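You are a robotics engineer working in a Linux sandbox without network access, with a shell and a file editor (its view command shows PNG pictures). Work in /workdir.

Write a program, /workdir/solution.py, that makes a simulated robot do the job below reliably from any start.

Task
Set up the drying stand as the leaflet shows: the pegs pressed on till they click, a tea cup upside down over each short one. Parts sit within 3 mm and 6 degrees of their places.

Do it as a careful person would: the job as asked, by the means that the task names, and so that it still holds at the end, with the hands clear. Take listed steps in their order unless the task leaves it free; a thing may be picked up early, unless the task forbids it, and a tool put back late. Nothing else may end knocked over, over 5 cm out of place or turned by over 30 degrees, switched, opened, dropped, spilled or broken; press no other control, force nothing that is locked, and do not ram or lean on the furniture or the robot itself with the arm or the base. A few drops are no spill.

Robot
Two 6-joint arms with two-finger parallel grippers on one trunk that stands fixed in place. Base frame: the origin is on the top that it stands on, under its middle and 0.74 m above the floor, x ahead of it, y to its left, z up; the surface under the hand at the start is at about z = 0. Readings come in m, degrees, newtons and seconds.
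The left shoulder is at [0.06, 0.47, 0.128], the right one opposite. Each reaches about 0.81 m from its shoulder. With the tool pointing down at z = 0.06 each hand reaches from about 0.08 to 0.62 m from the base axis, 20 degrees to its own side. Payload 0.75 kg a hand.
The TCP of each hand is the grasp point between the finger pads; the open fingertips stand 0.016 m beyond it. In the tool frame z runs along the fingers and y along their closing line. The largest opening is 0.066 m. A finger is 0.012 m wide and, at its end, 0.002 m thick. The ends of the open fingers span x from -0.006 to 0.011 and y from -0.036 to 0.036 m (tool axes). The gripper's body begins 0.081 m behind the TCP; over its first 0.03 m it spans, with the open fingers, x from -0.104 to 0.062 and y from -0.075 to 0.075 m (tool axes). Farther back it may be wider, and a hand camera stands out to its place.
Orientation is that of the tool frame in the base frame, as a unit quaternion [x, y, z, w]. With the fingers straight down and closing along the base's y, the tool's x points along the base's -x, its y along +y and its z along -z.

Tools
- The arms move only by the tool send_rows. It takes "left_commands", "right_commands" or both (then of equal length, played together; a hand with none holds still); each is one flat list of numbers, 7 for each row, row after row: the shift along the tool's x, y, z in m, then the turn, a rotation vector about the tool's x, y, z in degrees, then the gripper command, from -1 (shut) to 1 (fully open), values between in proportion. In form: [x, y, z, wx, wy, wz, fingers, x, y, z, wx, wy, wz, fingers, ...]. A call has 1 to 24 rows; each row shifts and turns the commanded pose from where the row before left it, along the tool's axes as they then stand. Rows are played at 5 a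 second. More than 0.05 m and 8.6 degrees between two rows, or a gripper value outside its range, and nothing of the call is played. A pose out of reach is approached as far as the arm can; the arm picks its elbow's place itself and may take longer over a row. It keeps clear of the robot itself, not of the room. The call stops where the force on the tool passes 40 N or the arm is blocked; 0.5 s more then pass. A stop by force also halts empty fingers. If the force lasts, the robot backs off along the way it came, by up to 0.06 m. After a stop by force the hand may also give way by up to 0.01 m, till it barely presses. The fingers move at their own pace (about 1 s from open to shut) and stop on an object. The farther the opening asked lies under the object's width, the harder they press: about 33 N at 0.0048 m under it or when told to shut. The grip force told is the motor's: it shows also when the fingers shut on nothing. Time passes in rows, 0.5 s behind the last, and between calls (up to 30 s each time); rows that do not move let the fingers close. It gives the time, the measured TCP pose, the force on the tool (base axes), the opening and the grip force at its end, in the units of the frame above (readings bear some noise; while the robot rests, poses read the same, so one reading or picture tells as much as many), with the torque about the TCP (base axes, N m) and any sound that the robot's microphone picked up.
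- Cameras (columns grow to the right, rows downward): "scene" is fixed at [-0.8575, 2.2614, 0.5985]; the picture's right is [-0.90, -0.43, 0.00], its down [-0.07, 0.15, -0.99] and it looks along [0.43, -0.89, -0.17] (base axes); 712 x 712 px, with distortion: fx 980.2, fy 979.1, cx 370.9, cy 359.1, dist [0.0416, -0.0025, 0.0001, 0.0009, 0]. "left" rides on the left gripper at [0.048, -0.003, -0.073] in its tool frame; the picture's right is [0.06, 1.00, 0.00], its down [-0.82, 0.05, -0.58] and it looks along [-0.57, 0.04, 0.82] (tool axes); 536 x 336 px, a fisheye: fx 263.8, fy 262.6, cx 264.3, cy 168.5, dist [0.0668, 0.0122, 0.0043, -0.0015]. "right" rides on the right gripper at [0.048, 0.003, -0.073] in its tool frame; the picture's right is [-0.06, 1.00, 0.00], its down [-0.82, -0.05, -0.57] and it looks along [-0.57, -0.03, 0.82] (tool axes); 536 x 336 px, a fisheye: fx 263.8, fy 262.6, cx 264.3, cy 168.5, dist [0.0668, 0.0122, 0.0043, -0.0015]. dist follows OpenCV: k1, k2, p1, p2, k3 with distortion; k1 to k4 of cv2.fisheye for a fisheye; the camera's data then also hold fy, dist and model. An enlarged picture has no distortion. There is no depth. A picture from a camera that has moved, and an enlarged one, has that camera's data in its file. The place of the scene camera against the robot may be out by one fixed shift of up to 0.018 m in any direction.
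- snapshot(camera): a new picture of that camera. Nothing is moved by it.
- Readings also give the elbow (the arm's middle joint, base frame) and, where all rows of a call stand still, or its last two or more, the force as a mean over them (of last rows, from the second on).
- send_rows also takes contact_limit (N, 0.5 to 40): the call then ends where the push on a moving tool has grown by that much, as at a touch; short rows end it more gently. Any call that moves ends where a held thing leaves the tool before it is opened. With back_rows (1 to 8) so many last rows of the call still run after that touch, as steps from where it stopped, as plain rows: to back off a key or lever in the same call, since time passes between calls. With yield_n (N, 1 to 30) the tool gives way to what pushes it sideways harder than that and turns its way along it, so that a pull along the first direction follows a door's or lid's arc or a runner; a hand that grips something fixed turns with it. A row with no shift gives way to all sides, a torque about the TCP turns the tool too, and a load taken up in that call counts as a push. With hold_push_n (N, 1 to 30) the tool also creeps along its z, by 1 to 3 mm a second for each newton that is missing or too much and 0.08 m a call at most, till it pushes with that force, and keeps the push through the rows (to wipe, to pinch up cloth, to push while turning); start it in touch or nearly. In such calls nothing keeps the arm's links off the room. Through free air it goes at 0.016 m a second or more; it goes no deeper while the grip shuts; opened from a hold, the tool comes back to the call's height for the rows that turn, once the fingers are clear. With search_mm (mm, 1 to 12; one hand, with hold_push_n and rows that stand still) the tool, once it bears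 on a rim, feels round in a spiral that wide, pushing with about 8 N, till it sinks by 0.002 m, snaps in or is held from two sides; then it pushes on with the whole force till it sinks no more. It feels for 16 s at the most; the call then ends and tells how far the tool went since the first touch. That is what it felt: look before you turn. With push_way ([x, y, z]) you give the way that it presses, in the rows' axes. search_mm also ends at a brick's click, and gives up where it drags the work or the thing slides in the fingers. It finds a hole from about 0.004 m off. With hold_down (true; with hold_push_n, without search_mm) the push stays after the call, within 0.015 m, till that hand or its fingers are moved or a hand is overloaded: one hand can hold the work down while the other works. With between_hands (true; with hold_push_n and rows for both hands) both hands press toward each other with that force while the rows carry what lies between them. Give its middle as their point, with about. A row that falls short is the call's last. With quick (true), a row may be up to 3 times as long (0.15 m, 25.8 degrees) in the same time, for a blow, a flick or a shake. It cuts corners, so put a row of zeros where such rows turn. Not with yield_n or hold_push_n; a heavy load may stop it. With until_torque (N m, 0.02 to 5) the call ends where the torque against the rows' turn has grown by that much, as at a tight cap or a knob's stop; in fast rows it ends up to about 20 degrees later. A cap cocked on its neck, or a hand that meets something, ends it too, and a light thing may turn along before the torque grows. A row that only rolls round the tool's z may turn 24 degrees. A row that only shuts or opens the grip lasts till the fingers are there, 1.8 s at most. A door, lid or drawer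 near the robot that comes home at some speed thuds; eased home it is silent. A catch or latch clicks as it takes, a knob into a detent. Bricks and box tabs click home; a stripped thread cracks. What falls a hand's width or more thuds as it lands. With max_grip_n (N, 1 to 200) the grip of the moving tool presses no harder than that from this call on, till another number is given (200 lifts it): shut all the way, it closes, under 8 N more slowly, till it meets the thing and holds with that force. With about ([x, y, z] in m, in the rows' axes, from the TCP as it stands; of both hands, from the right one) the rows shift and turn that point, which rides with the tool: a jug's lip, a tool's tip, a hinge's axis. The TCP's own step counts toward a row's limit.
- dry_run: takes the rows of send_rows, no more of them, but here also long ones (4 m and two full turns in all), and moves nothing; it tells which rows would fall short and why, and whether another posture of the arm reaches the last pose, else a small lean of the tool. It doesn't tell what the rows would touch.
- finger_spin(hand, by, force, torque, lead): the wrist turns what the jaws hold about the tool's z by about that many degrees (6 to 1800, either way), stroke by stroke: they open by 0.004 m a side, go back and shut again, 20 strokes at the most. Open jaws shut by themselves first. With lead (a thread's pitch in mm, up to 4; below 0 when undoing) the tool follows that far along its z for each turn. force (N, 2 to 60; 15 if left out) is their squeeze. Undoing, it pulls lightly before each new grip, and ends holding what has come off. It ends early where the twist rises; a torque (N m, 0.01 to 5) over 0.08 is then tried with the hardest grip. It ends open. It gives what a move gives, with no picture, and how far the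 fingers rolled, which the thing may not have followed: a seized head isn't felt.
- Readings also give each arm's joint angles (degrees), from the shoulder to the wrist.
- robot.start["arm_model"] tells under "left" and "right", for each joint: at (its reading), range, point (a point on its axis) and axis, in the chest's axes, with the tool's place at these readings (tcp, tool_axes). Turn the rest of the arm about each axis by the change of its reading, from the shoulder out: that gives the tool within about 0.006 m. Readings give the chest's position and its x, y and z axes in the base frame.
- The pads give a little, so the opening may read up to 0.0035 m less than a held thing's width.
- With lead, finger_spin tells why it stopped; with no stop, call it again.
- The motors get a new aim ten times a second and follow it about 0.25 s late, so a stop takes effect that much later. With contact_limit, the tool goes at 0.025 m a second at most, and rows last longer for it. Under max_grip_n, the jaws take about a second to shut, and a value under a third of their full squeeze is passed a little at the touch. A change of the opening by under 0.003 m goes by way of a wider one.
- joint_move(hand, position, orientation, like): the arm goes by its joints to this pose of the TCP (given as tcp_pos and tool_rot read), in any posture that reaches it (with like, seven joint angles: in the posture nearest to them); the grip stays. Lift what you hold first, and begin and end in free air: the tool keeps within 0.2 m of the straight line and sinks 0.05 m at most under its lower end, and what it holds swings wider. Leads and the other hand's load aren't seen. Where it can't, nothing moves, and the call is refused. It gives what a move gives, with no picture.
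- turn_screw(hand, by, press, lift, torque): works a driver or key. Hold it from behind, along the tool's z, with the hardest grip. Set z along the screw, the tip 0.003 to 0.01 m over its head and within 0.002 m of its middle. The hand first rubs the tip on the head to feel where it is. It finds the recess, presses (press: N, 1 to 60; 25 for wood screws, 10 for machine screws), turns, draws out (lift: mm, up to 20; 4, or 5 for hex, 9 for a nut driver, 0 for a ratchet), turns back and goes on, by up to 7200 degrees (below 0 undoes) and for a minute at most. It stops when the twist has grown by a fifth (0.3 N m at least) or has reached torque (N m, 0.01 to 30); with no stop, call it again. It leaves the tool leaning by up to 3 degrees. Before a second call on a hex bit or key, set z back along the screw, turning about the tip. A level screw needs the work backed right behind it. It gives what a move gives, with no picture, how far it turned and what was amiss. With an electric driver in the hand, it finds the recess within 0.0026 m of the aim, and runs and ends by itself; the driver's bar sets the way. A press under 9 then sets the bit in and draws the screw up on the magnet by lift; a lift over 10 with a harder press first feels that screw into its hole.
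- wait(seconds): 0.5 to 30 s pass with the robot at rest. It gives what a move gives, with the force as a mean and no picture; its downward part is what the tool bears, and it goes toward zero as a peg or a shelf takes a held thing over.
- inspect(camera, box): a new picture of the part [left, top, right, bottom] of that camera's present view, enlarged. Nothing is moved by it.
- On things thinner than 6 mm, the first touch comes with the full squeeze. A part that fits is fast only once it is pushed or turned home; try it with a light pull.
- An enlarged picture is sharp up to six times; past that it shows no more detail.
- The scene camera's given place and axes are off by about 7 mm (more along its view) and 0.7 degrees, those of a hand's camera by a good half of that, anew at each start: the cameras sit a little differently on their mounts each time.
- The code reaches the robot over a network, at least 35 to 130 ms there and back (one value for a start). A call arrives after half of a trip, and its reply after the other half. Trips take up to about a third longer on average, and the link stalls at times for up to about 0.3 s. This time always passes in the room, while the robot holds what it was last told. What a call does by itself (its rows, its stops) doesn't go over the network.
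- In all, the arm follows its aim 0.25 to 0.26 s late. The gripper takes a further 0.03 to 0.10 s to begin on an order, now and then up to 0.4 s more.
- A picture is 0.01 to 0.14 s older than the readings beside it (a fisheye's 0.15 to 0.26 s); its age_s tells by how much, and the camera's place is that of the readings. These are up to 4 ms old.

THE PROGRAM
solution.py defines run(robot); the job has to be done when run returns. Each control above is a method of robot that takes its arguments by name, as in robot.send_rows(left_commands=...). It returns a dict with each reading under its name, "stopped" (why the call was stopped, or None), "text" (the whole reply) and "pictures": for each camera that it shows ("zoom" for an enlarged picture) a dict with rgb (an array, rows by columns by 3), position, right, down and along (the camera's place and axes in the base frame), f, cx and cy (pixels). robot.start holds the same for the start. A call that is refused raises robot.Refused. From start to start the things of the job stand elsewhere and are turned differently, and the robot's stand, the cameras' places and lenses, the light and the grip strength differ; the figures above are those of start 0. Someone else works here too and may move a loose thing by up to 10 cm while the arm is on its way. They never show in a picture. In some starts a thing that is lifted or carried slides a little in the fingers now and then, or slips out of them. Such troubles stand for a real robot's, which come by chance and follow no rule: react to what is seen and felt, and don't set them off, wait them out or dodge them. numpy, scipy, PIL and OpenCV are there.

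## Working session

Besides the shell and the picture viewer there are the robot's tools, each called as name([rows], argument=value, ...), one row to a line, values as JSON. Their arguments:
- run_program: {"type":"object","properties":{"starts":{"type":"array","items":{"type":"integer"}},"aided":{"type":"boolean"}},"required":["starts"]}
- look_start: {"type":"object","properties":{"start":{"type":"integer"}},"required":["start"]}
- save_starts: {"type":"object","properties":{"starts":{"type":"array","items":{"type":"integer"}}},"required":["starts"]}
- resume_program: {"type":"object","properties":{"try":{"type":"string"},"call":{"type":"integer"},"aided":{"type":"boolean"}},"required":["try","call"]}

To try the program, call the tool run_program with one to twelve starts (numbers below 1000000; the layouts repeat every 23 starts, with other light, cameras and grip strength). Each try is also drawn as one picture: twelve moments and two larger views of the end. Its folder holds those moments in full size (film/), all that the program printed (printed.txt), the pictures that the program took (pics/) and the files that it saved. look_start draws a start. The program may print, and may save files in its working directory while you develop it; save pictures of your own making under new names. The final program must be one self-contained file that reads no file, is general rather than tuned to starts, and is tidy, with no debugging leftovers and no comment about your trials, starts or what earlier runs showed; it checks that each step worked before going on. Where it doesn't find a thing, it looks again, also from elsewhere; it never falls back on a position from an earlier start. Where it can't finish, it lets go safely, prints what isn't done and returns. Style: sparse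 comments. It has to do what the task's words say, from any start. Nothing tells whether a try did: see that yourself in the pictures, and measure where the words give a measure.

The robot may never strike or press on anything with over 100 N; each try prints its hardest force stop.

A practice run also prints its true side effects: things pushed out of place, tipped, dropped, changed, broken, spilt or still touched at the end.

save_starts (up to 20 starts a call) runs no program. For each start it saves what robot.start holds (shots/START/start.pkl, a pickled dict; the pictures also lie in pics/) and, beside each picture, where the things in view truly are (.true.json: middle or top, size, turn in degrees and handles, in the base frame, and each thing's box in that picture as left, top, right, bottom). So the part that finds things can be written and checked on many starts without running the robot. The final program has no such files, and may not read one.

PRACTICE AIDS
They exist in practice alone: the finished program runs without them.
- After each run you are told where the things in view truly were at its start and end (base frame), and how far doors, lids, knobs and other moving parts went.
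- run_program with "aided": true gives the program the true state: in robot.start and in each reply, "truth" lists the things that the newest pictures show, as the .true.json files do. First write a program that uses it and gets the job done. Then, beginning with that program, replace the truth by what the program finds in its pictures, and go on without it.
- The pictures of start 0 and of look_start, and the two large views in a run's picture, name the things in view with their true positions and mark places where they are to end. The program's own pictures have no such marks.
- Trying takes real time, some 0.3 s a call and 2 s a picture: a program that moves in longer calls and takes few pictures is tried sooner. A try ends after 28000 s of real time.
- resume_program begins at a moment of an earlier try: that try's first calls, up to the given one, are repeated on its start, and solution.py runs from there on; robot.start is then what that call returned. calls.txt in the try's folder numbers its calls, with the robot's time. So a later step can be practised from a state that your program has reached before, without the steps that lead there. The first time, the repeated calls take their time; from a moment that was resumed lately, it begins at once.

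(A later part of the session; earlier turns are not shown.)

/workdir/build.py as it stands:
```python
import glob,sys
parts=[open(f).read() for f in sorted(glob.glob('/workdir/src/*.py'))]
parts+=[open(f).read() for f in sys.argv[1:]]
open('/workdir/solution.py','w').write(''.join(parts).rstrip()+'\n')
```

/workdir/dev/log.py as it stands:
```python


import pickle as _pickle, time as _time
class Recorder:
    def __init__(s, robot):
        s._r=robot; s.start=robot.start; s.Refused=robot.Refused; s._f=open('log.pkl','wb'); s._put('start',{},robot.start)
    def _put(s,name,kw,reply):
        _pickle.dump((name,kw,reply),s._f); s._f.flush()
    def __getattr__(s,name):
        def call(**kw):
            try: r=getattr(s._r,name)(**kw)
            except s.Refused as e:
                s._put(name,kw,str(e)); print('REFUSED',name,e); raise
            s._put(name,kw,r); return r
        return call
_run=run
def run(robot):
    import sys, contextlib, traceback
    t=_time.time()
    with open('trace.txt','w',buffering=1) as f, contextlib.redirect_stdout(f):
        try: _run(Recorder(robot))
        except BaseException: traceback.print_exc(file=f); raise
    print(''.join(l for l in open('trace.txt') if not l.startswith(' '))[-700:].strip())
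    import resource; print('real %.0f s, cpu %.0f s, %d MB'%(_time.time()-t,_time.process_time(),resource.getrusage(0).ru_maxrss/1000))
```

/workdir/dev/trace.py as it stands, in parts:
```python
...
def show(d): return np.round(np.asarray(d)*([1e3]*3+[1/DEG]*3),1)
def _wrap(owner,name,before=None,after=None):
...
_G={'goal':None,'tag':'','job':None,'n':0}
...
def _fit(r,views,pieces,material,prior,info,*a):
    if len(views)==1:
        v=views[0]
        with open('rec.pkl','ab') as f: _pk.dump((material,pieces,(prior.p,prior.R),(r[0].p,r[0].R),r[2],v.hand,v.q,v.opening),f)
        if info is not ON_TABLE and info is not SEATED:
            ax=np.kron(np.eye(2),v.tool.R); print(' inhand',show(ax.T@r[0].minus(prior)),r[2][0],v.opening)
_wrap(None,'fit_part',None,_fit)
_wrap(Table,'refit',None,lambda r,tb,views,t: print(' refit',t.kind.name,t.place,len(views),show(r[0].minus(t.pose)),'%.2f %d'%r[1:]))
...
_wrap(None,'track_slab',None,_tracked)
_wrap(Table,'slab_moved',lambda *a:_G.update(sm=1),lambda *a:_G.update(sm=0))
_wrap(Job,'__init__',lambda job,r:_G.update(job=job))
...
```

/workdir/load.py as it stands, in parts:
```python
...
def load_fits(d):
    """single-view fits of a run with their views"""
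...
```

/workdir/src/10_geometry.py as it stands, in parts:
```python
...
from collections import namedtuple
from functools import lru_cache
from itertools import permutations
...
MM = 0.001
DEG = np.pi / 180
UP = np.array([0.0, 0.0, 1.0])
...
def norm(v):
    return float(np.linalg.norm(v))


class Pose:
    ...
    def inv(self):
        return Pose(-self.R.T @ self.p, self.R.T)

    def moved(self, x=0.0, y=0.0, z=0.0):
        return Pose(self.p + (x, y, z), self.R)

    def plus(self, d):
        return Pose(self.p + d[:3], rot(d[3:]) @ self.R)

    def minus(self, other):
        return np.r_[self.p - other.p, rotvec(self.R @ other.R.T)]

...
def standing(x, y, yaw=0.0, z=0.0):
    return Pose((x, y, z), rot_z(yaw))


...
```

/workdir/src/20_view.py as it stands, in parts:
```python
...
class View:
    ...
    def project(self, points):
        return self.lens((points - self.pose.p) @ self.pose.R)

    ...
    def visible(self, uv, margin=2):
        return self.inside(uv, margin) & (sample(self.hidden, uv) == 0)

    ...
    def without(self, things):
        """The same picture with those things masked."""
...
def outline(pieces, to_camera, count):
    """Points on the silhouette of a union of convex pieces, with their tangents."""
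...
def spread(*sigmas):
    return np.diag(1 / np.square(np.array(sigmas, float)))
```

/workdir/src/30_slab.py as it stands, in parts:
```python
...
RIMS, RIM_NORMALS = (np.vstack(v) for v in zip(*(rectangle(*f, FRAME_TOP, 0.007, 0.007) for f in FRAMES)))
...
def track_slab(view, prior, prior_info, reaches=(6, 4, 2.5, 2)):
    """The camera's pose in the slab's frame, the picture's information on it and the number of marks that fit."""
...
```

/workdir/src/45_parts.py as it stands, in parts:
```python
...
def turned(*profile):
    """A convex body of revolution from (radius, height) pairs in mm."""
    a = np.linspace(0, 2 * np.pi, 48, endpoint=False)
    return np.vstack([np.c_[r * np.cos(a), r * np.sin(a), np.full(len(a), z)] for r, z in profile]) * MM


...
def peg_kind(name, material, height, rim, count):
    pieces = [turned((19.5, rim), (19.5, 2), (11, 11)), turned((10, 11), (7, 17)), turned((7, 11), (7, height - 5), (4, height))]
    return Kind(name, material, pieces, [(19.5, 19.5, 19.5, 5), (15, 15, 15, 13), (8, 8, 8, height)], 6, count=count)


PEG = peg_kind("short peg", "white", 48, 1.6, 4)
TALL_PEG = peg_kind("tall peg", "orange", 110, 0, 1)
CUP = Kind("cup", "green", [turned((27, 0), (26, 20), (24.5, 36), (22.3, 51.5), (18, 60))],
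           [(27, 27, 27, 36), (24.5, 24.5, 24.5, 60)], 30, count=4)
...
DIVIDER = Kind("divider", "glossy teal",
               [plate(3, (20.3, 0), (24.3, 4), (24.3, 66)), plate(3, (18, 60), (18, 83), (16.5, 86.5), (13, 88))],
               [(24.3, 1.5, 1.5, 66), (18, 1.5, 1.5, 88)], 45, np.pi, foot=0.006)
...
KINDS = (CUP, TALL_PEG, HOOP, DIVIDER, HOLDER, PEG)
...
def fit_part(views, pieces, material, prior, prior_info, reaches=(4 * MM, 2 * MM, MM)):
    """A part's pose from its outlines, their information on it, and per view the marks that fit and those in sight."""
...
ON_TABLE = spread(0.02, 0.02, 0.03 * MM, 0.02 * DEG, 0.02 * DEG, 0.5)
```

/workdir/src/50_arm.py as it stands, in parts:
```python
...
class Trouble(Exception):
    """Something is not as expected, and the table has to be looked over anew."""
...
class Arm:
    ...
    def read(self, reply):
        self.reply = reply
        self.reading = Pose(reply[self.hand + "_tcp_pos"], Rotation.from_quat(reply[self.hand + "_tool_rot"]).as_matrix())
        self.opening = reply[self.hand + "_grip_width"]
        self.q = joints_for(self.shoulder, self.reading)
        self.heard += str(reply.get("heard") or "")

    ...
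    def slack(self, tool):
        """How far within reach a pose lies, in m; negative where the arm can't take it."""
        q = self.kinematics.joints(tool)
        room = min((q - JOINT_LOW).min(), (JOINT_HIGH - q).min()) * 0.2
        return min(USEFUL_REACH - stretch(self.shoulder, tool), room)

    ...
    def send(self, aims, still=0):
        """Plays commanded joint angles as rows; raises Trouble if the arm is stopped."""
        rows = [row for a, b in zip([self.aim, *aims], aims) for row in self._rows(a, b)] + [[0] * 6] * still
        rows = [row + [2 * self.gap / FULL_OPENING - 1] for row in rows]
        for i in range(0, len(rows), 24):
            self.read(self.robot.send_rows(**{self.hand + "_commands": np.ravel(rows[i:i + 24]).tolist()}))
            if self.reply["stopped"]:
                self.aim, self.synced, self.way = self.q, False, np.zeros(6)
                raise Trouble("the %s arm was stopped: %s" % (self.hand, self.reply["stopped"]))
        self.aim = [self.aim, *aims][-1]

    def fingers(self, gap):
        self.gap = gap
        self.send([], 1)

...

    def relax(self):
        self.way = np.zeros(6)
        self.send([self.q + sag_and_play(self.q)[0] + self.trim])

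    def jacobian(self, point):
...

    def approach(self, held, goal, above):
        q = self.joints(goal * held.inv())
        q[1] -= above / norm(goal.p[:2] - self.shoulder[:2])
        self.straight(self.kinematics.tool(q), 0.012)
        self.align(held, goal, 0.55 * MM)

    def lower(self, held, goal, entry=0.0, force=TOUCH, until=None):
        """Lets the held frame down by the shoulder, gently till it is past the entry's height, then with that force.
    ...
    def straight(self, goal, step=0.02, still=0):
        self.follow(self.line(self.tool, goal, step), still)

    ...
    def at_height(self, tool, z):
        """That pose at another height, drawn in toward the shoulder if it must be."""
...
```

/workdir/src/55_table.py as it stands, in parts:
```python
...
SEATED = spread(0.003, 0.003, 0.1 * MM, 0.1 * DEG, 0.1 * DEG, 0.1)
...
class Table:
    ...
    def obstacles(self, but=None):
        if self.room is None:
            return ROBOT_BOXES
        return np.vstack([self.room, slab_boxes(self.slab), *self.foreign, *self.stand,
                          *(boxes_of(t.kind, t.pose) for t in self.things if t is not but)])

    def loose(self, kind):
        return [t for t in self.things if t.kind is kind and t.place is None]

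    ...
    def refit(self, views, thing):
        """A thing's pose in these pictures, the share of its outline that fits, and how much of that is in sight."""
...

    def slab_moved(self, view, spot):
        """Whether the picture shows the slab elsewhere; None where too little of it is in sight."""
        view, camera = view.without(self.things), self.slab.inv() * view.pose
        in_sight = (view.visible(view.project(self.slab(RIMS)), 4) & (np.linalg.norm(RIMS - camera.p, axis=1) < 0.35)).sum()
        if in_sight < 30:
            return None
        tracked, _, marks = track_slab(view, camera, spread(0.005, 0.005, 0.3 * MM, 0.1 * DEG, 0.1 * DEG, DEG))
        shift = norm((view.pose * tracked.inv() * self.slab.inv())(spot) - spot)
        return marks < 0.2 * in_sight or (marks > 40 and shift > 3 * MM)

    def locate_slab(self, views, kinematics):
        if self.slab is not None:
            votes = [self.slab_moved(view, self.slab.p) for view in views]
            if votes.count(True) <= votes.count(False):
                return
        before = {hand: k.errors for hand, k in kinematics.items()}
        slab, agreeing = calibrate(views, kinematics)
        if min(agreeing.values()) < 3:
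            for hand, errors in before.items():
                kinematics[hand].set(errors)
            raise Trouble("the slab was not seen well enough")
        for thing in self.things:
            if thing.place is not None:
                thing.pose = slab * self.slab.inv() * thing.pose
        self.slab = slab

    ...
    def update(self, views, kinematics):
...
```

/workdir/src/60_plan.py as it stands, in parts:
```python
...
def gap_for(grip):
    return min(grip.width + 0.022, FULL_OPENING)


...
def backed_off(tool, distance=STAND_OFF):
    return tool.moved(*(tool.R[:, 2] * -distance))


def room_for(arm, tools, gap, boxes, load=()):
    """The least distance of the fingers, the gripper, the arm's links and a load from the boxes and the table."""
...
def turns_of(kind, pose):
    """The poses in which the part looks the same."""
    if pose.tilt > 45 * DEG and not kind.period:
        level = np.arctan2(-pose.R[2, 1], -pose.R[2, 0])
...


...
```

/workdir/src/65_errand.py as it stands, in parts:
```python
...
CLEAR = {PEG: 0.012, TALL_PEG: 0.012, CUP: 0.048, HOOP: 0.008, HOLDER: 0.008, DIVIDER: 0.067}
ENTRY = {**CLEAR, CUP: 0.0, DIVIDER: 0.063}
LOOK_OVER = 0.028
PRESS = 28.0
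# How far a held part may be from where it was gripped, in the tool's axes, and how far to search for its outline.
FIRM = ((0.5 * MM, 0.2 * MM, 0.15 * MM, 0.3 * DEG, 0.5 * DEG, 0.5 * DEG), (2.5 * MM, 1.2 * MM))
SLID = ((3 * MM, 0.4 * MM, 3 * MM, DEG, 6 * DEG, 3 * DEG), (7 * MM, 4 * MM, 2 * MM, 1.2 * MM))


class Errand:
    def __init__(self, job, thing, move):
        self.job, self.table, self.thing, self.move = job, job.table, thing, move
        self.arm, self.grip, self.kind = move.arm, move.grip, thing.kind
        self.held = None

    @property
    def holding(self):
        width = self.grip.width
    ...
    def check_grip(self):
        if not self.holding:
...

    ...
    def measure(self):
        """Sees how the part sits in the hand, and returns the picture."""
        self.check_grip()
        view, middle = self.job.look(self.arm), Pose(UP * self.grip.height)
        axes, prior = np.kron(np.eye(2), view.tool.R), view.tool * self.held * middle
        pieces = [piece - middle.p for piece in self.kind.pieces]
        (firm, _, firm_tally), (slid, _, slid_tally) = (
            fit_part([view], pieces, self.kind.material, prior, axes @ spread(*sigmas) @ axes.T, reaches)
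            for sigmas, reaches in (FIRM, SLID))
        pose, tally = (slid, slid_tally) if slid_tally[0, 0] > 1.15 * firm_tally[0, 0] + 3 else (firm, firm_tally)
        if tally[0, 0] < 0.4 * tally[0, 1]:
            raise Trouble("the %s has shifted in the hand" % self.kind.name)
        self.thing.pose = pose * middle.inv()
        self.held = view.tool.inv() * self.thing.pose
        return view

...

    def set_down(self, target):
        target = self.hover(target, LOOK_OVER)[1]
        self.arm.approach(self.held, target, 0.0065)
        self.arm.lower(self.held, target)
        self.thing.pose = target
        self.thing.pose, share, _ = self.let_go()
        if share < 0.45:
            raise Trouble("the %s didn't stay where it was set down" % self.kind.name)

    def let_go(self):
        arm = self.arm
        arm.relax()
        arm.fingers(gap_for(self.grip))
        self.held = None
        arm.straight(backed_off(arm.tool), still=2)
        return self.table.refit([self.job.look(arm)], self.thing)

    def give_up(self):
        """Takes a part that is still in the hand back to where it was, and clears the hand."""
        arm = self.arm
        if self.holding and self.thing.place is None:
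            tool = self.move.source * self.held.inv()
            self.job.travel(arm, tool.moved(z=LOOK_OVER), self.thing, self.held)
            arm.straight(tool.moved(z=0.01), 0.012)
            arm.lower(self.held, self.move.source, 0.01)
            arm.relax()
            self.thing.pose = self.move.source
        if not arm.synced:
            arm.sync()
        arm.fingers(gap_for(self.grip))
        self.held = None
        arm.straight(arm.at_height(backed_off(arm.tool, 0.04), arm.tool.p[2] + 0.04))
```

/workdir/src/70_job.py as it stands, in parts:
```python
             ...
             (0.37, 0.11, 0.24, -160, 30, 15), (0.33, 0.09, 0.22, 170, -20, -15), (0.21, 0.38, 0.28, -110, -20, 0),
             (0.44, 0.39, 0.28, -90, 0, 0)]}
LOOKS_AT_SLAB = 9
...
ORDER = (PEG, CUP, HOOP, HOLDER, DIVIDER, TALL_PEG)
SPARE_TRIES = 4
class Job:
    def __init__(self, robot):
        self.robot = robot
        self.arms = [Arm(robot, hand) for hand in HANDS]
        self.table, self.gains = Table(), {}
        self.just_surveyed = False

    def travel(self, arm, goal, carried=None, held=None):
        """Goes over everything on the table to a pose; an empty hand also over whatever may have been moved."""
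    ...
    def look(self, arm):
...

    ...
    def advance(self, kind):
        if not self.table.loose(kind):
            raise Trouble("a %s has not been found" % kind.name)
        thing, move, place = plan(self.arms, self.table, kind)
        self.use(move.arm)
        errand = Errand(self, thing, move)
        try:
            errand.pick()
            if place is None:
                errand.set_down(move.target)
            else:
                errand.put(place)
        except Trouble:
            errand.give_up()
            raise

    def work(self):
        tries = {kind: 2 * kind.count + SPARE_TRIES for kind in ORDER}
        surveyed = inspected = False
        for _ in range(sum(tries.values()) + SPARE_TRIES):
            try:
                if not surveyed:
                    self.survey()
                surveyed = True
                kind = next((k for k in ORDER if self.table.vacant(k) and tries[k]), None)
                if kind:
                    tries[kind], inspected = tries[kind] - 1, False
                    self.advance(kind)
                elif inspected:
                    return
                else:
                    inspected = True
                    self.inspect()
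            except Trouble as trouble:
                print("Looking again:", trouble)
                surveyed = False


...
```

```bash
cd /workdir && python - <<'E'
def sub(p,*pairs):
    s=open(p).read()
    for a,b in pairs:
        assert s.count(a)==1,(p,a,s.count(a)); s=s.replace(a,b)
    open(p,'w').write(s)
open('ed.py','w').write('''def sub(p,*pairs):
    p='/workdir/'+p; s=open(p).read()
    for a,b in pairs:
        assert s.count(a)==1,(p,a,s.count(a)); s=s.replace(a,b)
    open(p,'w').write(s)
def cut(p,a,b,new):
    p='/workdir/'+p; s=open(p).read(); i=s.index(a); j=s.index(b,i) if b else len(s); open(p,'w').write(s[:i]+new+s[j:])
''')
E
python - <<'E'
from ed import *
sub('src/45_parts.py',("turned((19.5, rim), (19.5, 2), (11, 11))","turned((19.7, rim), (19.7, 2.7), (11, 11))"),('"white", 48, 1.6, 4','"white", 48, 1.0, 4'))
cut('src/55_table.py','    def slab_moved(','    def locate_slab(','''    def sight_slab(self, view, spot):
        """What the picture's frames tell of the arm's error at a spot, and whether they are in place (None: can't tell)."""
        view, camera = view.without(self.things), self.slab.inv() * view.pose
        in_sight = (view.visible(view.project(self.slab(RIMS)), 4) & (np.linalg.norm(RIMS - camera.p, axis=1) < 0.35)).sum()
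        tracked, _, marks = track_slab(view, camera, spread(1.5 * MM, 1.5 * MM, 0.3 * MM, 0.1 * DEG, 0.1 * DEG, 0.3 * DEG))
        error = ((view.pose * tracked.inv() * self.slab.inv())(spot) - spot) * (1, 1, 0) * (marks >= 30)
        return error, None if in_sight < 30 else bool(marks > 0.3 * in_sight and norm(error) < 3 * MM)

''')
sub('src/55_table.py',("[self.slab_moved(view, self.slab.p) for view in views]","[self.sight_slab(view, self.slab.p)[1] for view in views]"),("votes.count(True) <= votes.count(False)","votes.count(True) >= votes.count(False)"))
cut('src/65_errand.py','# How far a held part may be','class Errand','''# How far a held part may be from where it was gripped, in the tool's axes, and how far to search for its outline.
SLIPS = [((0.6 * MM, 0.2 * MM, 0.3 * MM, 0.3 * DEG, 0.5 * DEG, 0.5 * DEG), (2.5 * MM, 1.2 * MM)),
         ((3 * MM, 0.3 * MM, 3 * MM, 0.4 * DEG, 0.6 * DEG, 0.6 * DEG), (7 * MM, 4 * MM, 2 * MM, 1.2 * MM)),
         ((3 * MM, 0.4 * MM, 3 * MM, DEG, 6 * DEG, 3 * DEG), (7 * MM, 4 * MM, 2 * MM, 1.2 * MM))]
AIMS = np.array([(0, 0, 0)] * 2 + [(np.cos(a), np.sin(a), 0) for a in np.arange(5) * 144 * DEG]) * 0.9 * MM


''')
cut('src/65_errand.py','        (firm, _, firm_tally)','    def set_down(','''        pose, fitting, in_sight = prior, -np.inf, 0
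        for sigmas, reaches in SLIPS:
            other, _, tally = fit_part([view], pieces, self.kind.material, prior, axes @ spread(*sigmas) @ axes.T, reaches)
            if tally[0, 0] > 1.15 * fitting + 3:
                pose, (fitting, in_sight) = other, tally[0]
        if fitting < 0.4 * in_sight:
            raise Trouble("the %s has shifted in the hand" % self.kind.name)
        self.thing.pose = pose * middle.inv()
        self.held = view.tool.inv() * self.thing.pose
        return view

    def hover(self, target, height):
        """Holds the part over the target; returns the picture from there and the target, turned to suit a round part."""
        self.job.travel(self.arm, target.moved(z=height) * self.held.inv(), self.thing, self.held)
        view = self.measure()
        if not self.kind.period:
            target = standing(*target.p[:2], self.thing.pose.yaw, target.p[2])
        tool = target * self.held.inv()
        if self.arm.slack(tool) < -0.01 or room_for(self.arm, [tool], gap_for(self.grip), self.table.obstacles(self.thing)) < -0.002:
            raise Trouble("the %s sits badly in the hand" % self.kind.name)
        return view, target

    def enter(self, seat):
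        """Lets the part down into its seat; False where it doesn't get there."""
        arm, held, entry = self.arm, self.held, ENTRY[self.kind]
        arm.approach(held, seat.moved(z=max(entry - MM, 0)))
        self.check_grip()
        if self.kind in (PEG, TALL_PEG):
            with suppress(Trouble):
                arm.lower(held, seat.moved(z=-0.004), entry + 0.004, PRESS, "snap")
            return "snap" in arm.heard
        if self.kind is DIVIDER:
            if arm.lower(held, seat.moved(z=entry - 0.008), 0.008) > 0.0035:
                return False
            arm.straight(seat.moved(z=0.006) * held.inv(), 0.01)
            return arm.lower(held, seat) < 0.0035
        return arm.lower(held, seat.moved(z=0.3 * MM), entry) < 0.0035

    def put(self, place):
        arm, thing, kind = self.arm, self.thing, self.kind
        seat = min(turns_of(kind, self.table.seat(kind, place)), key=lambda p: norm(p.minus(self.move.target)))
        for aim in AIMS:
            view, seat = self.hover(seat, CLEAR[kind] + LOOK_OVER)
            error, in_place = self.table.sight_slab(view, seat.p)
            if in_place is False:
                raise Trouble("the slab has been moved")
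            if self.enter(seat.moved(*(error + aim))):
                break
            self.check_grip()
            arm.straight(arm.tool.moved(z=seat.p[2] + CLEAR[kind] + 0.012 - (arm.tool * self.held).p[2]))
        else:
            raise Trouble("the %s doesn't go into its place" % kind.name)
        thing.pose, thing.place = seat, place
        view = self.let_go()
        if kind not in (PEG, TALL_PEG):
            pose, share, in_sight = self.table.refit([view], thing)
            if in_sight > 40 and share < 0.2:
                raise Trouble("the %s didn't stay in its place" % kind.name)
            thing.pose = pose.moved(*-self.table.sight_slab(view, seat.p)[0])
        if kind is CUP and norm(thing.pose.p - seat.p) > 1.8 * MM:
            thing.place = None

''')
cut('src/65_errand.py','    def set_down(',None,'''    def set_down(self, target):
        target = self.hover(target, LOOK_OVER)[1]
        self.arm.approach(self.held, target)
        self.arm.lower(self.held, target)
        self.thing.pose = target
        self.thing.pose, share, _ = self.table.refit([self.let_go()], self.thing)
        if share < 0.45:
            raise Trouble("the %s didn't stay where it was set down" % self.kind.name)

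    def let_go(self):
        """Opens the hand and backs off; returns the picture from there."""
        arm = self.arm
        arm.relax()
        arm.fingers(gap_for(self.grip))
        self.held = None
        arm.straight(backed_off(arm.tool), still=2)
        return self.job.look(arm)

    def take_back(self):
        arm, source = self.arm, self.move.source
        arm.straight(arm.at_height(arm.tool, arm.tool.p[2] + 0.025))
        self.job.travel(arm, source.moved(z=LOOK_OVER) * self.held.inv(), self.thing, self.held)
        arm.straight(source.moved(z=0.01) * self.held.inv(), 0.012)
        self.thing.pose = source
        arm.lower(self.held, source, 0.01)
        arm.relax()

    def give_up(self):
        """Takes a part that is still in the hand back to where it was, and clears the hand."""
        arm = self.arm
        if self.holding and self.thing.place is None:
            with suppress(Trouble):
                self.take_back()
        arm.fingers(gap_for(self.grip))
        self.held = None
        arm.straight(arm.at_height(backed_off(arm.tool, 0.04), arm.tool.p[2] + 0.04))


''')
sub('src/10_geometry.py',("from functools","from contextlib import suppress\nfrom functools"))
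sub('src/50_arm.py',("def approach(self, held, goal, above):","def approach(self, held, goal, above=0.008):"),
 ('''        rows = [row for a, b in zip([self.aim, *aims], aims)''','''        rows = [row for a, b in zip([self.aim, *aims], aims)'''),
 ('''    def relax(self):
''','''    def relax(self):
        if not self.synced:
            return
'''))
sub('src/70_job.py',("(0.44, 0.39, 0.28, -90, 0, 0)","(0.42, 0.37, 0.28, -90, 0, 0)"),
 ('''        if not self.table.loose(kind):
            raise Trouble("a %s has not been found" % kind.name)
''','''        if not self.table.loose(kind):
            self.tries[kind] //= 3
            raise Trouble("a %s has not been found" % kind.name)
'''),
 ('''        tries = {kind: 2 * kind.count + SPARE_TRIES for kind in ORDER}
        surveyed''','''        tries = self.tries
        surveyed'''),
 ('''        self.just_surveyed = False

''','''        self.tries = {kind: 2 * kind.count + SPARE_TRIES for kind in ORDER}
        self.just_surveyed = False

'''))
sub('dev/trace.py',("_wrap(Table,'slab_moved',lambda *a:_G.update(sm=1),lambda *a:_G.update(sm=0))","_wrap(Table,'sight_slab',lambda *a:_G.update(sm=1),lambda r,*a:(_G.update(sm=0),print('  slab error',np.round(r[0][:2]*1e3,1),r[1])))"))
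E
cat > t38.py <<'E'
exec(open('load.py').read())
cv2.setNumThreads(1)
MK={k.material:k for k in KINDS}
for d in sys.argv[1:]:
    F,c=load_fits(d); last=-1
    for i,f in enumerate(F[:-1]):
        if f['pic']==last or F[i+1]['pic']!=f['pic'] or norm(f['prior'].minus(F[i+1]['prior']))>1e-9: continue
        last=f['pic']; v=f['view'](); k=MK[f['material']]; h=k.pieces[-1][:,2].max()-f['pieces'][-1][:,2].max(); P=[p-UP*h for p in k.pieces]; ax=np.kron(np.eye(2),v.tool.R)
        R=[fit_part([v],P,k.material,f['prior'],ax@spread(*s)@ax.T,r) for s,r in SLIPS]; b=0
        for j in (1,2):
            if R[j][2][0,0]>1.15*R[b][2][0,0]+3: b=j
        if b or R[0][2][0,0]<0.66*R[0][2][0,1]: print(d[-2:],i,k.name,[tuple(r[2][0].tolist()) for r in R],b,np.round(ax.T@R[b][0].minus(f['prior'])*([1e3]*3+[57.3]*3),1))
E
export OMP_NUM_THREADS=1 OPENBLAS_NUM_THREADS=1; python t38.py runs/013_start*
```

```text
25 65 hoop [(92, 140), (92, 140), (93, 140)] 0 [-0.4  0.  -0.4 -0.1 -0.1 -0.1]
25 77 divider [(58, 96), (60, 96), (60, 97)] 0 [-0.6  0.1 -0.1 -0.1 -0.2  0.3]
26 69 hoop [(88, 140), (89, 140), (88, 140)] 0 [-0.  -0.1  0.3  0.1 -0.2  0. ]
28 25 cup [(38, 104), (86, 108), (93, 109)] 1 [ 0.2 -0.1  7.5  0.2  0.4 -0.1]
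29 57 hoop [(79, 126), (112, 128), (111, 128)] 1 [-1.3  0.   2.  -0.5 -0.   5.3]
```

```bash
cd /workdir && python - <<'E'
from ed import *
cut('src/65_errand.py','# How far a held part may be','AIMS =','''# How far a held part may be from a guess, in the tool's axes, and how far to search for its outline.
FIRM = (spread(0.6 * MM, 0.2 * MM, 0.3 * MM, 0.3 * DEG, 0.5 * DEG, 0.5 * DEG), (2.5 * MM, 1.2 * MM))
SLID = (spread(4 * MM, 0.3 * MM, 4 * MM, 0.4 * DEG, 0.6 * DEG, 0.6 * DEG), (7 * MM, 4 * MM, 2 * MM, 1.2 * MM))
TURNED = (spread(4 * MM, 0.4 * MM, 4 * MM, DEG, 6 * DEG, 5 * DEG), SLID[1])
GUESSES = [(0, 0, FIRM), (0, 0, SLID), (0.009, 0, SLID), (0, 0, TURNED),
           *((drop, pivot * DEG, TURNED) for drop in (0.002, 0.012) for pivot in (-14, 14))]
''')
cut('src/65_errand.py','        for sigmas, reaches in SLIPS:','        if fitting < 0.4','''        for drop, pivot, (info, reaches) in GUESSES:
            guess = prior.plus(np.r_[-UP * drop, view.tool.R[:, 1] * pivot])
            other, _, tally = fit_part([view], pieces, self.kind.material, guess, axes @ info @ axes.T, reaches)
            if tally[0, 0] > 1.15 * fitting + 3:
                pose, (fitting, in_sight) = other, tally[0]
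            if fitting > 0.85 * in_sight:
                break
''')
sub('dev/trace.py',('''        if info is not ON_TABLE and info is not SEATED:
            ax=np.kron(np.eye(2),v.tool.R); print(' inhand',show(ax.T@r[0].minus(prior)),r[2][0],v.opening)
''','''        _G.setdefault('fits',[]).append(tuple(r[2][0].tolist()))
def _m0(e): _G['fits']=[]; _G['held']=e.held
def _m1(r,e):
    m=Pose(UP*e.grip.height); print(' inhand',show((e.held*m).minus(_G['held']*m)),str(_G['fits']).replace(', ','/').replace(')/(',' '),e.arm.opening)
_wrap(Errand,'measure',_m0,_m1)
'''))
E
python build.py dev/trace.py dev/log.py; python -c "import solution"
```

```text
(no output)
```

run_program(starts=[46,47,53,54,55,56,57,58,60,61,62,63])

```text
start 46: the program ran to its end; ended at 1137 s after 568 calls; force stops 0; side effects: none; picture: runs/014_start46/film.png
truly, at the start (base frame, m): 
truly, at the end (base frame, m): stone slab middle [0.376, -0.149, 0.016], turned -86.0 degrees; small tea cup middle [0.415, -0.028, 0.05], turned -103.0 degrees; saucer hoop middle [0.327, -0.059, 0.058], turned 94.0 degrees; small tea cup middle [0.432, -0.261, 0.05], turned 132.0 degrees; saucer hoop middle [0.332, -0.131, 0.058], turned 93.0 degrees; small tea cup middle [0.42, -0.106, 0.05], turned 101.0 degrees; saucer hoop middle [0.33, -0.095, 0.058], turned -86.0 degrees; small tea cup middle [0.427, -0.185, 0.05], turned 164.0 degrees; saucer hoop middle [0.325, -0.024, 0.058], turned -87.0 degrees; spoon holder middle [0.337, -0.198, 0.055], turned 94.0 degrees; teal divider middle [0.337, -0.198, 0.068], turned -176.0 degrees; tall flask peg middle [0.343, -0.272, 0.076], turned -50.0 degrees; clear housing middle [0.338, 0.345, 0.049], turned 90.0 degrees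; clear housing middle [0.243, 0.345, 0.049], turned 90.0 degrees; flow knob middle [0.238, 0.435, 0.013], turned -90.0 degrees; yellow drain cap middle [0.238, 0.495, 0.011], turned -90.0 degrees
MISSED short peg [-0.9  1.3 11.6  0.2 -0.3  0.2] 
Looking again: the cup is no longer where it was
Looking again: the hoop sits badly in the hand
Looking again: the hoop has shifted in the hand
The drying stand is set up.
real 1845 s, cpu 96 s, 217 MB

start 47: the program ran to its end; ended at 1132 s after 621 calls; force stops 0; side effects: none; picture: runs/014_start47/film.png
truly, at the start (base frame, m): stone slab middle [0.387, -0.123, 0.016], turned -89.0 degrees; small tea cup middle [0.333, -0.367, 0.03], turned 104.0 degrees; saucer hoop middle [0.406, 0.25, 0.038], turned -92.0 degrees; small tea cup middle [0.278, -0.48, 0.03], turned 100.0 degrees; saucer hoop middle [0.331, 0.108, 0.038], turned -70.0 degrees; small tea cup middle [0.49, -0.359, 0.03], turned 73.0 degrees; saucer hoop middle [0.575, 0.157, 0.038], turned -110.0 degrees; small tea cup middle [0.447, -0.438, 0.03], turned 87.0 degrees; saucer hoop middle [0.43, 0.073, 0.038], turned -105.0 degrees; spoon holder middle [0.308, -0.579, 0.035], turned -42.0 degrees; teal divider middle [0.25, 0.167, 0.05], turned -54.0 degrees; short peg middle [0.178, 0.008, 0.024], turned -89.0 degrees; short peg middle [0.237, -0.203, 0.024], turned 98.0 degrees; short peg middle [0.12, -0.168, 0.024], turned 40.0 degrees; short peg middle [0.222, 0.078, 0.024], turned 51.0 degrees; tall flask peg middle [0.081, -0.325, 0.055], turned -109.0 degrees
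truly, at the end (base frame, m): stone slab middle [0.387, -0.123, 0.016], turned -89.0 degrees; small tea cup middle [0.433, -0.005, 0.05], turned -66.0 degrees; saucer hoop middle [0.345, -0.104, 0.058], turned 91.0 degrees; small tea cup middle [0.437, -0.241, 0.05], turned 167.0 degrees; saucer hoop middle [0.344, -0.032, 0.058], turned -89.0 degrees; small tea cup middle [0.434, -0.083, 0.05], turned -149.0 degrees; saucer hoop middle [0.344, 0.005, 0.058], turned -89.0 degrees; small tea cup middle [0.436, -0.162, 0.05], turned 117.0 degrees; saucer hoop middle [0.344, -0.068, 0.058], turned -89.0 degrees; spoon holder middle [0.345, -0.169, 0.055], turned 91.0 degrees; teal divider middle [0.345, -0.168, 0.068], turned 1.0 degrees; tall flask peg middle [0.347, -0.245, 0.075], turned -88.0 degrees; clear housing middle [0.338, 0.395, 0.049], turned 90.0 degrees; clear housing middle [0.243, 0.395, 0.049], turned 90.0 degrees; clear housing middle [0.433, 0.395, 0.049], turned 90.0 degrees; swan neck spout middle [0.286, 0.31, 0.078], turned 0.0 degrees
MISSED short peg [ 2.  -1.  11.4 -0.5 -0.3 -0.2] 
Looking again: the right arm was stopped: stopped in row 3 (right hand): the held thing left the tool; the commanded pose is now the measured one
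MISSED hoop [ 0.1 -1.1  4.5 -0.5 -0.2 -0.2] 
Looking again: the divider is no longer where it was
Not in place: 1 x cup
real 1900 s, cpu 108 s, 208 MB

start 53: the program ran to its end; ended at 678 s after 363 calls; force stops 0; side effects: none; picture: runs/014_start53/film.png
truly, at the start (base frame, m): stone slab middle [0.401, -0.179, 0.016], turned -88.0 degrees; small tea cup middle [0.339, -0.389, 0.03], turned 76.0 degrees; saucer hoop middle [0.345, 0.144, 0.038], turned -125.0 degrees; small tea cup middle [0.326, -0.494, 0.03], turned 76.0 degrees; saucer hoop middle [0.347, 0.075, 0.038], turned -86.0 degrees; small tea cup middle [0.448, -0.415, 0.03], turned 82.0 degrees; saucer hoop middle [0.554, 0.14, 0.038], turned -65.0 degrees; small tea cup middle [0.464, -0.509, 0.03], turned 107.0 degrees; saucer hoop middle [0.451, 0.06, 0.038], turned -103.0 degrees; spoon holder middle [0.214, -0.484, 0.035], turned -95.0 degrees; teal divider middle [0.256, 0.031, 0.05], turned -61.0 degrees; short peg middle [0.276, 0.181, 0.024], turned 6.0 degrees; short peg middle [0.207, -0.37, 0.024], turned 160.0 degrees; short peg middle [0.24, -0.267, 0.024], turned -120.0 degrees; short peg middle [0.25, -0.132, 0.024], turned 26.0 degrees; tall flask peg middle [0.126, 0.023, 0.055], turned -5.0 degrees
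truly, at the end (base frame, m): stone slab middle [0.401, -0.179, 0.016], turned -88.0 degrees; small tea cup middle [0.447, -0.138, 0.05], turned 108.0 degrees; saucer hoop middle [0.357, -0.124, 0.058], turned 91.0 degrees; small tea cup middle [0.444, -0.06, 0.05], turned -66.0 degrees; saucer hoop middle [0.358, -0.16, 0.058], turned -88.0 degrees; small tea cup middle [0.45, -0.217, 0.05], turned 132.0 degrees; saucer hoop middle [0.356, -0.088, 0.058], turned -88.0 degrees; small tea cup middle [0.453, -0.294, 0.05], turned 153.0 degrees; saucer hoop middle [0.355, -0.052, 0.058], turned -88.0 degrees; spoon holder middle [0.36, -0.226, 0.055], turned 92.0 degrees; teal divider middle [0.359, -0.225, 0.068], turned 2.0 degrees; tall flask peg middle [0.363, -0.301, 0.075], turned 105.0 degrees; clear housing middle [0.338, 0.345, 0.049], turned 90.0 degrees; clear housing middle [0.243, 0.345, 0.049], turned 90.0 degrees; flow knob middle [0.238, 0.435, 0.013], turned -90.0 degrees; yellow drain cap middle [0.238, 0.495, 0.011], turned -90.0 degrees
The drying stand is set up.
real 1224 s, cpu 70 s, 200 MB

start 54: the program ran to its end; ended at 1162 s after 553 calls; force stops 1, the hardest at 40 N; side effects: none; picture: runs/014_start54/film.png
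truly, at the start (base frame, m): 
truly, at the end (base frame, m): stone slab middle [0.386, -0.076, 0.016], turned -92.0 degrees; small tea cup middle [0.435, -0.039, 0.05], turned -37.0 degrees; saucer hoop middle [0.347, 0.017, 0.058], turned 88.0 degrees; small tea cup middle [0.43, -0.194, 0.05], turned 99.0 degrees; saucer hoop middle [0.346, -0.019, 0.058], turned 88.0 degrees; small tea cup middle [0.433, -0.116, 0.05], turned 119.0 degrees; saucer hoop middle [0.345, -0.055, 0.058], turned 88.0 degrees; small tea cup middle [0.438, 0.04, 0.05], turned -51.0 degrees; saucer hoop middle [0.348, 0.052, 0.058], turned 88.0 degrees; spoon holder middle [0.343, -0.121, 0.055], turned 88.0 degrees; teal divider middle [0.171, 0.107, 0.005], turned 19.0 degrees; tall flask peg middle [0.341, -0.197, 0.075], turned 159.0 degrees; clear housing middle [0.338, 0.445, 0.049], turned 90.0 degrees; clear housing middle [0.243, 0.445, 0.049], turned 90.0 degrees; swan neck spout middle [0.286, 0.36, 0.078], turned 0.0 degrees; clear housing middle [0.433, 0.445, 0.049], turned 90.0 degrees
MISSED short peg [ 0.6  1.  11.4  0.1 -0.5  0.1] 
MISSED divider [ 6.2 13.1 44.1  4.2 -2.  -1.1] 
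MISSED divider [ 5.7 11.8 43.   3.7 -1.9 -0.6] 
MISSED divider [ 5.8 11.2 42.8  3.7 -1.9 -0.9] 
MISSED divider [ 6.3 10.9 42.2  3.8 -2.1 -0.8] 
Looking again: the right arm was stopped: stopped in row 8 (right hand): the force on the tool passed its limit at 40 N (the readings are from after the stop); the commanded pose is now the measured one
Looking again: a divider has not been found
Looking again: a divider has not been found
Not in place: 1 x divider
real 1863 s, cpu 106 s, 254 MB

start 55: the program ran to its end; ended at 826 s after 444 calls; force stops 0; side effects: none; picture: runs/014_start55/film.png
truly, at the start (base frame, m): stone slab middle [0.372, -0.108, 0.016], turned -89.0 degrees; small tea cup middle [0.347, -0.32, 0.03], turned 91.0 degrees; saucer hoop middle [0.265, 0.182, 0.038], turned -54.0 degrees; small tea cup middle [0.337, -0.413, 0.03], turned 81.0 degrees; saucer hoop middle [0.331, 0.083, 0.038], turned -99.0 degrees; small tea cup middle [0.549, -0.303, 0.03], turned 126.0 degrees; saucer hoop middle [0.439, 0.267, 0.038], turned -94.0 degrees; small tea cup middle [0.462, -0.351, 0.03], turned 108.0 degrees; saucer hoop middle [0.449, 0.212, 0.038], turned -91.0 degrees; spoon holder middle [0.524, -0.517, 0.035], turned -115.0 degrees; teal divider middle [0.189, 0.07, 0.05], turned -124.0 degrees; short peg middle [0.433, 0.143, 0.024], turned -103.0 degrees; short peg middle [0.054, -0.124, 0.024], turned -159.0 degrees; short peg middle [0.155, -0.261, 0.024], turned -63.0 degrees; short peg middle [0.173, -0.344, 0.024], turned -147.0 degrees; tall flask peg middle [0.23, -0.507, 0.055], turned -110.0 degrees
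truly, at the end (base frame, m): stone slab middle [0.372, -0.108, 0.016], turned -89.0 degrees; small tea cup middle [0.418, 0.011, 0.05], turned -101.0 degrees; saucer hoop middle [0.33, -0.089, 0.058], turned -89.0 degrees; small tea cup middle [0.421, -0.147, 0.05], turned -159.0 degrees; saucer hoop middle [0.328, -0.053, 0.058], turned -89.0 degrees; small tea cup middle [0.421, -0.224, 0.05], turned -60.0 degrees; saucer hoop middle [0.327, 0.019, 0.058], turned -89.0 degrees; small tea cup middle [0.418, -0.068, 0.05], turned 160.0 degrees; saucer hoop middle [0.328, -0.017, 0.058], turned -89.0 degrees; spoon holder middle [0.331, -0.155, 0.055], turned -89.0 degrees; teal divider middle [0.331, -0.156, 0.068], turned 1.0 degrees; tall flask peg middle [0.331, -0.231, 0.075], turned 71.0 degrees; clear housing middle [0.338, 0.445, 0.049], turned 90.0 degrees; clear housing middle [0.243, 0.445, 0.049], turned 90.0 degrees; clear housing middle [0.433, 0.445, 0.049], turned 90.0 degrees; flow knob middle [0.238, 0.535, 0.013], turned -90.0 degrees
Looking again: the cup is no longer where it was
MISSED hoop [ 1.4 -0.5  5.4 -0.5  0.1  0.7] 
MISSED hoop [ 1.3 -1.1  4.9 -0.5 -0.2 -0. ] 
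The drying stand is set up.
real 1405 s, cpu 79 s, 221 MB

start 56: the program ran to its end; ended at 917 s after 489 calls; force stops 0; side effects: none; picture: runs/014_start56/film.png
truly, at the start (base frame, m): 
truly, at the end (base frame, m): stone slab middle [0.386, -0.122, 0.016], turned -94.0 degrees; small tea cup middle [0.432, -0.162, 0.05], turned 145.0 degrees; saucer hoop middle [0.348, -0.063, 0.058], turned -94.0 degrees; small tea cup middle [0.426, -0.241, 0.05], turned -85.0 degrees; saucer hoop middle [0.346, -0.1, 0.058], turned -94.0 degrees; small tea cup middle [0.437, -0.085, 0.05], turned 140.0 degrees; saucer hoop middle [0.35, -0.027, 0.058], turned 86.0 degrees; small tea cup middle [0.441, -0.01, 0.05], turned 11.0 degrees; saucer hoop middle [0.353, 0.009, 0.058], turned -93.0 degrees; spoon holder middle [0.341, -0.165, 0.055], turned 86.0 degrees; teal divider middle [0.341, -0.164, 0.068], turned -3.0 degrees; tall flask peg middle [0.336, -0.243, 0.076], turned 10.0 degrees; clear housing middle [0.338, 0.345, 0.049], turned 90.0 degrees; clear housing middle [0.243, 0.345, 0.049], turned 90.0 degrees; flow knob middle [0.238, 0.435, 0.013], turned -90.0 degrees; yellow drain cap middle [0.238, 0.495, 0.011], turned -90.0 degrees
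MISSED short peg [ 1.6  1.2 11.6  0.3 -0.5 -0.1] 
Looking again: the right arm was stopped: stopped in row 3 (right hand): the held thing left the tool; the commanded pose is now the measured one
The drying stand is set up.
real 1529 s, cpu 79 s, 209 MB

start 57: the program ran to its end; ended at 1268 s after 614 calls; force stops 1, the hardest at 40 N; side effects: none; picture: runs/014_start57/film.png
truly, at the start (base frame, m): 
truly, at the end (base frame, m): stone slab middle [0.394, -0.206, 0.016], turned -87.0 degrees; small tea cup middle [0.438, -0.164, 0.05], turned -146.0 degrees; saucer hoop middle [0.348, -0.153, 0.058], turned 93.0 degrees; small tea cup middle [0.45, -0.32, 0.05], turned 138.0 degrees; saucer hoop middle [0.35, -0.189, 0.058], turned -87.0 degrees; small tea cup middle [0.435, -0.086, 0.05], turned -167.0 degrees; saucer hoop middle [0.344, -0.081, 0.058], turned 93.0 degrees; small tea cup middle [0.445, -0.242, 0.05], turned 93.0 degrees; saucer hoop middle [0.346, -0.117, 0.058], turned -87.0 degrees; spoon holder middle [0.355, -0.255, 0.055], turned -87.0 degrees; teal divider middle [0.224, 0.115, 0.038], turned -59.0 degrees; tall flask peg middle [0.359, -0.331, 0.075], turned 28.0 degrees; clear housing middle [0.338, 0.345, 0.049], turned 90.0 degrees; clear housing middle [0.243, 0.345, 0.049], turned 90.0 degrees; flow knob middle [0.238, 0.435, 0.013], turned -90.0 degrees; clear housing middle [0.433, 0.345, 0.049], turned 90.0 degrees
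MISSED short peg [ 1.3  3.8 11.3  0.8 -0.6 -0.5] 
Looking again: the short peg is no longer where it was
MISSED divider [-0.6  1.  63.   0.5  0.1  0.1] 
Looking again: the right arm was stopped: stopped in row 8 (right hand): the force on the tool passed its limit at 40 N (the readings are from after the stop); the commanded pose is now the measured one
Looking again: a divider has not been found
Looking again: a divider has not been found
Not in place: 1 x divider
real 2005 s, cpu 124 s, 250 MB

start 58: the program ran to its end; ended at 829 s after 416 calls; force stops 0; side effects: none; picture: runs/014_start58/film.png
truly, at the start (base frame, m): stone slab middle [0.363, -0.082, 0.016], turned -91.0 degrees; small tea cup middle [0.31, -0.322, 0.03], turned 104.0 degrees; saucer hoop middle [0.26, 0.212, 0.038], turned -123.0 degrees; small tea cup middle [0.303, -0.423, 0.03], turned 70.0 degrees; saucer hoop middle [0.354, 0.219, 0.038], turned -111.0 degrees; small tea cup middle [0.425, -0.301, 0.03], turned 99.0 degrees; saucer hoop middle [0.584, 0.212, 0.038], turned -128.0 degrees; small tea cup middle [0.391, -0.429, 0.03], turned 70.0 degrees; saucer hoop middle [0.495, 0.174, 0.038], turned -90.0 degrees; spoon holder middle [0.17, -0.294, 0.035], turned 107.0 degrees; teal divider middle [0.179, 0.125, 0.05], turned -56.0 degrees; short peg middle [0.283, 0.299, 0.024], turned 112.0 degrees; short peg middle [0.446, 0.12, 0.024], turned -13.0 degrees; short peg middle [0.109, -0.045, 0.024], turned 157.0 degrees; short peg middle [0.184, -0.001, 0.024], turned 155.0 degrees; tall flask peg middle [0.117, -0.161, 0.055], turned 165.0 degrees
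truly, at the end (base frame, m): stone slab middle [0.363, -0.082, 0.016], turned -91.0 degrees; small tea cup middle [0.41, -0.122, 0.05], turned 120.0 degrees; saucer hoop middle [0.323, 0.011, 0.058], turned 89.0 degrees; small tea cup middle [0.41, -0.199, 0.05], turned -150.0 degrees; saucer hoop middle [0.322, -0.024, 0.058], turned 89.0 degrees; small tea cup middle [0.411, -0.043, 0.05], turned 147.0 degrees; saucer hoop middle [0.323, 0.047, 0.058], turned -92.0 degrees; small tea cup middle [0.413, 0.034, 0.05], turned -119.0 degrees; saucer hoop middle [0.321, -0.06, 0.058], turned -91.0 degrees; spoon holder middle [0.319, -0.127, 0.055], turned 89.0 degrees; teal divider middle [0.32, -0.128, 0.068], turned -1.0 degrees; tall flask peg middle [0.318, -0.202, 0.075], turned 103.0 degrees; clear housing middle [0.338, 0.445, 0.049], turned 90.0 degrees; clear housing middle [0.243, 0.445, 0.049], turned 90.0 degrees; swan neck spout middle [0.286, 0.36, 0.078], turned 0.0 degrees; clear housing middle [0.433, 0.445, 0.049], turned 90.0 degrees
Looking again: the hoop is no longer where it was
The drying stand is set up.
real 1367 s, cpu 79 s, 208 MB

start 60: the program ran to its end; ended at 995 s after 491 calls; force stops 0; side effects: none; picture: runs/014_start60/film.png
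truly, at the start (base frame, m): 
truly, at the end (base frame, m): stone slab middle [0.353, -0.236, 0.016], turned -100.0 degrees; small tea cup middle [0.38, -0.359, 0.05], turned -64.0 degrees; saucer hoop middle [0.315, -0.209, 0.058], turned -100.0 degrees; small tea cup middle [0.42, -0.13, 0.05], turned 147.0 degrees; saucer hoop middle [0.328, -0.139, 0.058], turned -100.0 degrees; small tea cup middle [0.394, -0.282, 0.05], turned -177.0 degrees; saucer hoop middle [0.334, -0.103, 0.058], turned -100.0 degrees; small tea cup middle [0.406, -0.206, 0.05], turned -93.0 degrees; saucer hoop middle [0.321, -0.174, 0.058], turned 80.0 degrees; spoon holder middle [-0.025, -0.197, 0.035], turned 97.0 degrees; teal divider middle [0.14, 0.025, 0.05], turned -62.0 degrees; tall flask peg middle [0.29, -0.349, 0.075], turned -11.0 degrees; yellow drain cap middle [0.238, 0.445, 0.011], turned -90.0 degrees; clear housing middle [0.338, 0.295, 0.049], turned 90.0 degrees; clear housing middle [0.243, 0.295, 0.049], turned 90.0 degrees; flow knob middle [0.238, 0.385, 0.013], turned -90.0 degrees
MISSED hoop [ 1.3  0.1  4.8  0.3 -0.5  0.2] 
Looking again: the spoon holder is no longer where it was
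Looking again: a spoon holder has not been found
Looking again: a spoon holder has not been found
Not in place: 1 x spoon holder, 1 x divider
real 1654 s, cpu 92 s, 248 MB

start 61: the program ran to its end; ended at 723 s after 393 calls; force stops 0; side effects: none; picture: runs/014_start61/film.png
truly, at the start (base frame, m): 
truly, at the end (base frame, m): stone slab middle [0.363, -0.065, 0.016], turned -87.0 degrees; small tea cup middle [0.404, 0.054, 0.05], turned -114.0 degrees; saucer hoop middle [0.32, -0.047, 0.058], turned 93.0 degrees; small tea cup middle [0.414, -0.102, 0.05], turned -92.0 degrees; saucer hoop middle [0.317, 0.024, 0.058], turned 93.0 degrees; small tea cup middle [0.407, -0.024, 0.05], turned 143.0 degrees; saucer hoop middle [0.314, 0.06, 0.058], turned 93.0 degrees; small tea cup middle [0.418, -0.181, 0.05], turned -154.0 degrees; saucer hoop middle [0.318, -0.012, 0.058], turned -87.0 degrees; spoon holder middle [0.324, -0.114, 0.055], turned -87.0 degrees; teal divider middle [0.324, -0.115, 0.068], turned 3.0 degrees; tall flask peg middle [0.328, -0.189, 0.075], turned -47.0 degrees; clear housing middle [0.338, 0.445, 0.049], turned 90.0 degrees; clear housing middle [0.243, 0.445, 0.049], turned 90.0 degrees; swan neck spout middle [0.286, 0.36, 0.078], turned 0.0 degrees; clear housing middle [0.433, 0.445, 0.049], turned 90.0 degrees
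MISSED short peg [ 0.7 -0.7 12.1 -0.5 -0.2  0. ] 
MISSED short peg [ 0.5 -0.7 12.2 -0.5 -0.2 -0. ] 
MISSED short peg [ 0.2 -0.5 12.2 -0.4  0.   0.2] 
MISSED hoop [-0.4 -1.6  5.1 -0.3  0.  -0.1] 
The drying stand is set up.
real 1246 s, cpu 69 s, 202 MB

start 62: the program ran to its end; ended at 868 s after 447 calls; force stops 0; side effects: none; picture: runs/014_start62/film.png
truly, at the start (base frame, m): 
truly, at the end (base frame, m): stone slab middle [0.34, -0.139, 0.016], turned -86.0 degrees; small tea cup middle [0.38, -0.019, 0.05], turned -71.0 degrees; saucer hoop middle [0.29, -0.014, 0.058], turned -86.0 degrees; small tea cup middle [0.383, -0.096, 0.05], turned -127.0 degrees; saucer hoop middle [0.292, -0.05, 0.058], turned -87.0 degrees; small tea cup middle [0.394, -0.252, 0.05], turned -90.0 degrees; saucer hoop middle [0.297, -0.121, 0.058], turned -86.0 degrees; small tea cup middle [0.389, -0.174, 0.05], turned -123.0 degrees; saucer hoop middle [0.295, -0.085, 0.058], turned -87.0 degrees; spoon holder middle [0.301, -0.187, 0.055], turned 94.0 degrees; teal divider middle [0.3, -0.187, 0.068], turned 3.0 degrees; tall flask peg middle [0.307, -0.262, 0.076], turned -31.0 degrees; clear housing middle [0.243, 0.345, 0.049], turned 90.0 degrees; swan neck spout middle [0.286, 0.26, 0.078], turned 0.0 degrees; stand leaflet middle [0.59, -0.195, 0.133], turned -94.0 degrees
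Looking again: the short peg is no longer where it was
MISSED short peg [-1.1 -0.2 11.8 -0.2 -0.3  0.7] 
MISSED tall peg [ 1.4  1.9 11.8  0.7 -0.7  0. ] 
MISSED tall peg [-1.5  0.7 11.6  0.   0.3 -0.1] 
The drying stand is set up.
real 1486 s, cpu 79 s, 228 MB

start 63: the program ran to its end; ended at 1099 s after 534 calls; force stops 0; side effects: none; picture: runs/014_start63/film.png
truly, at the start (base frame, m): 
truly, at the end (base frame, m): stone slab middle [0.385, -0.087, 0.016], turned -88.0 degrees; small tea cup middle [0.434, -0.124, 0.05], turned -85.0 degrees; saucer hoop middle [0.342, -0.032, 0.058], turned 92.0 degrees; small tea cup middle [0.438, -0.202, 0.05], turned 139.0 degrees; saucer hoop middle [0.343, -0.068, 0.058], turned 92.0 degrees; small tea cup middle [0.432, -0.046, 0.05], turned 150.0 degrees; saucer hoop middle [0.34, 0.04, 0.058], turned -88.0 degrees; small tea cup middle [0.43, 0.032, 0.05], turned 3.0 degrees; saucer hoop middle [0.34, 0.003, 0.058], turned -88.0 degrees; spoon holder middle [-0.022, -0.208, 0.035], turned -30.0 degrees; teal divider middle [0.178, 0.083, 0.05], turned -106.0 degrees; tall flask peg middle [0.347, -0.21, 0.075], turned -143.0 degrees; clear housing middle [0.243, 0.445, 0.049], turned 90.0 degrees; clear housing middle [0.338, 0.445, 0.049], turned 90.0 degrees; swan neck spout middle [0.286, 0.36, 0.078], turned 0.0 degrees; clear housing middle [0.433, 0.445, 0.049], turned 90.0 degrees
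MISSED short peg [ 2.  -2.9 13.7 -0.9 -0.8  0.3] 
MISSED hoop [ 0.1 -1.5  5.3 -0.2 -0.1 -0.2] 
Looking again: the spoon holder is no longer where it was
Looking again: a spoon holder has not been found
Looking again: a spoon holder has not been found
Not in place: 1 x spoon holder, 1 x divider
real 1768 s, cpu 95 s, 250 MB
```

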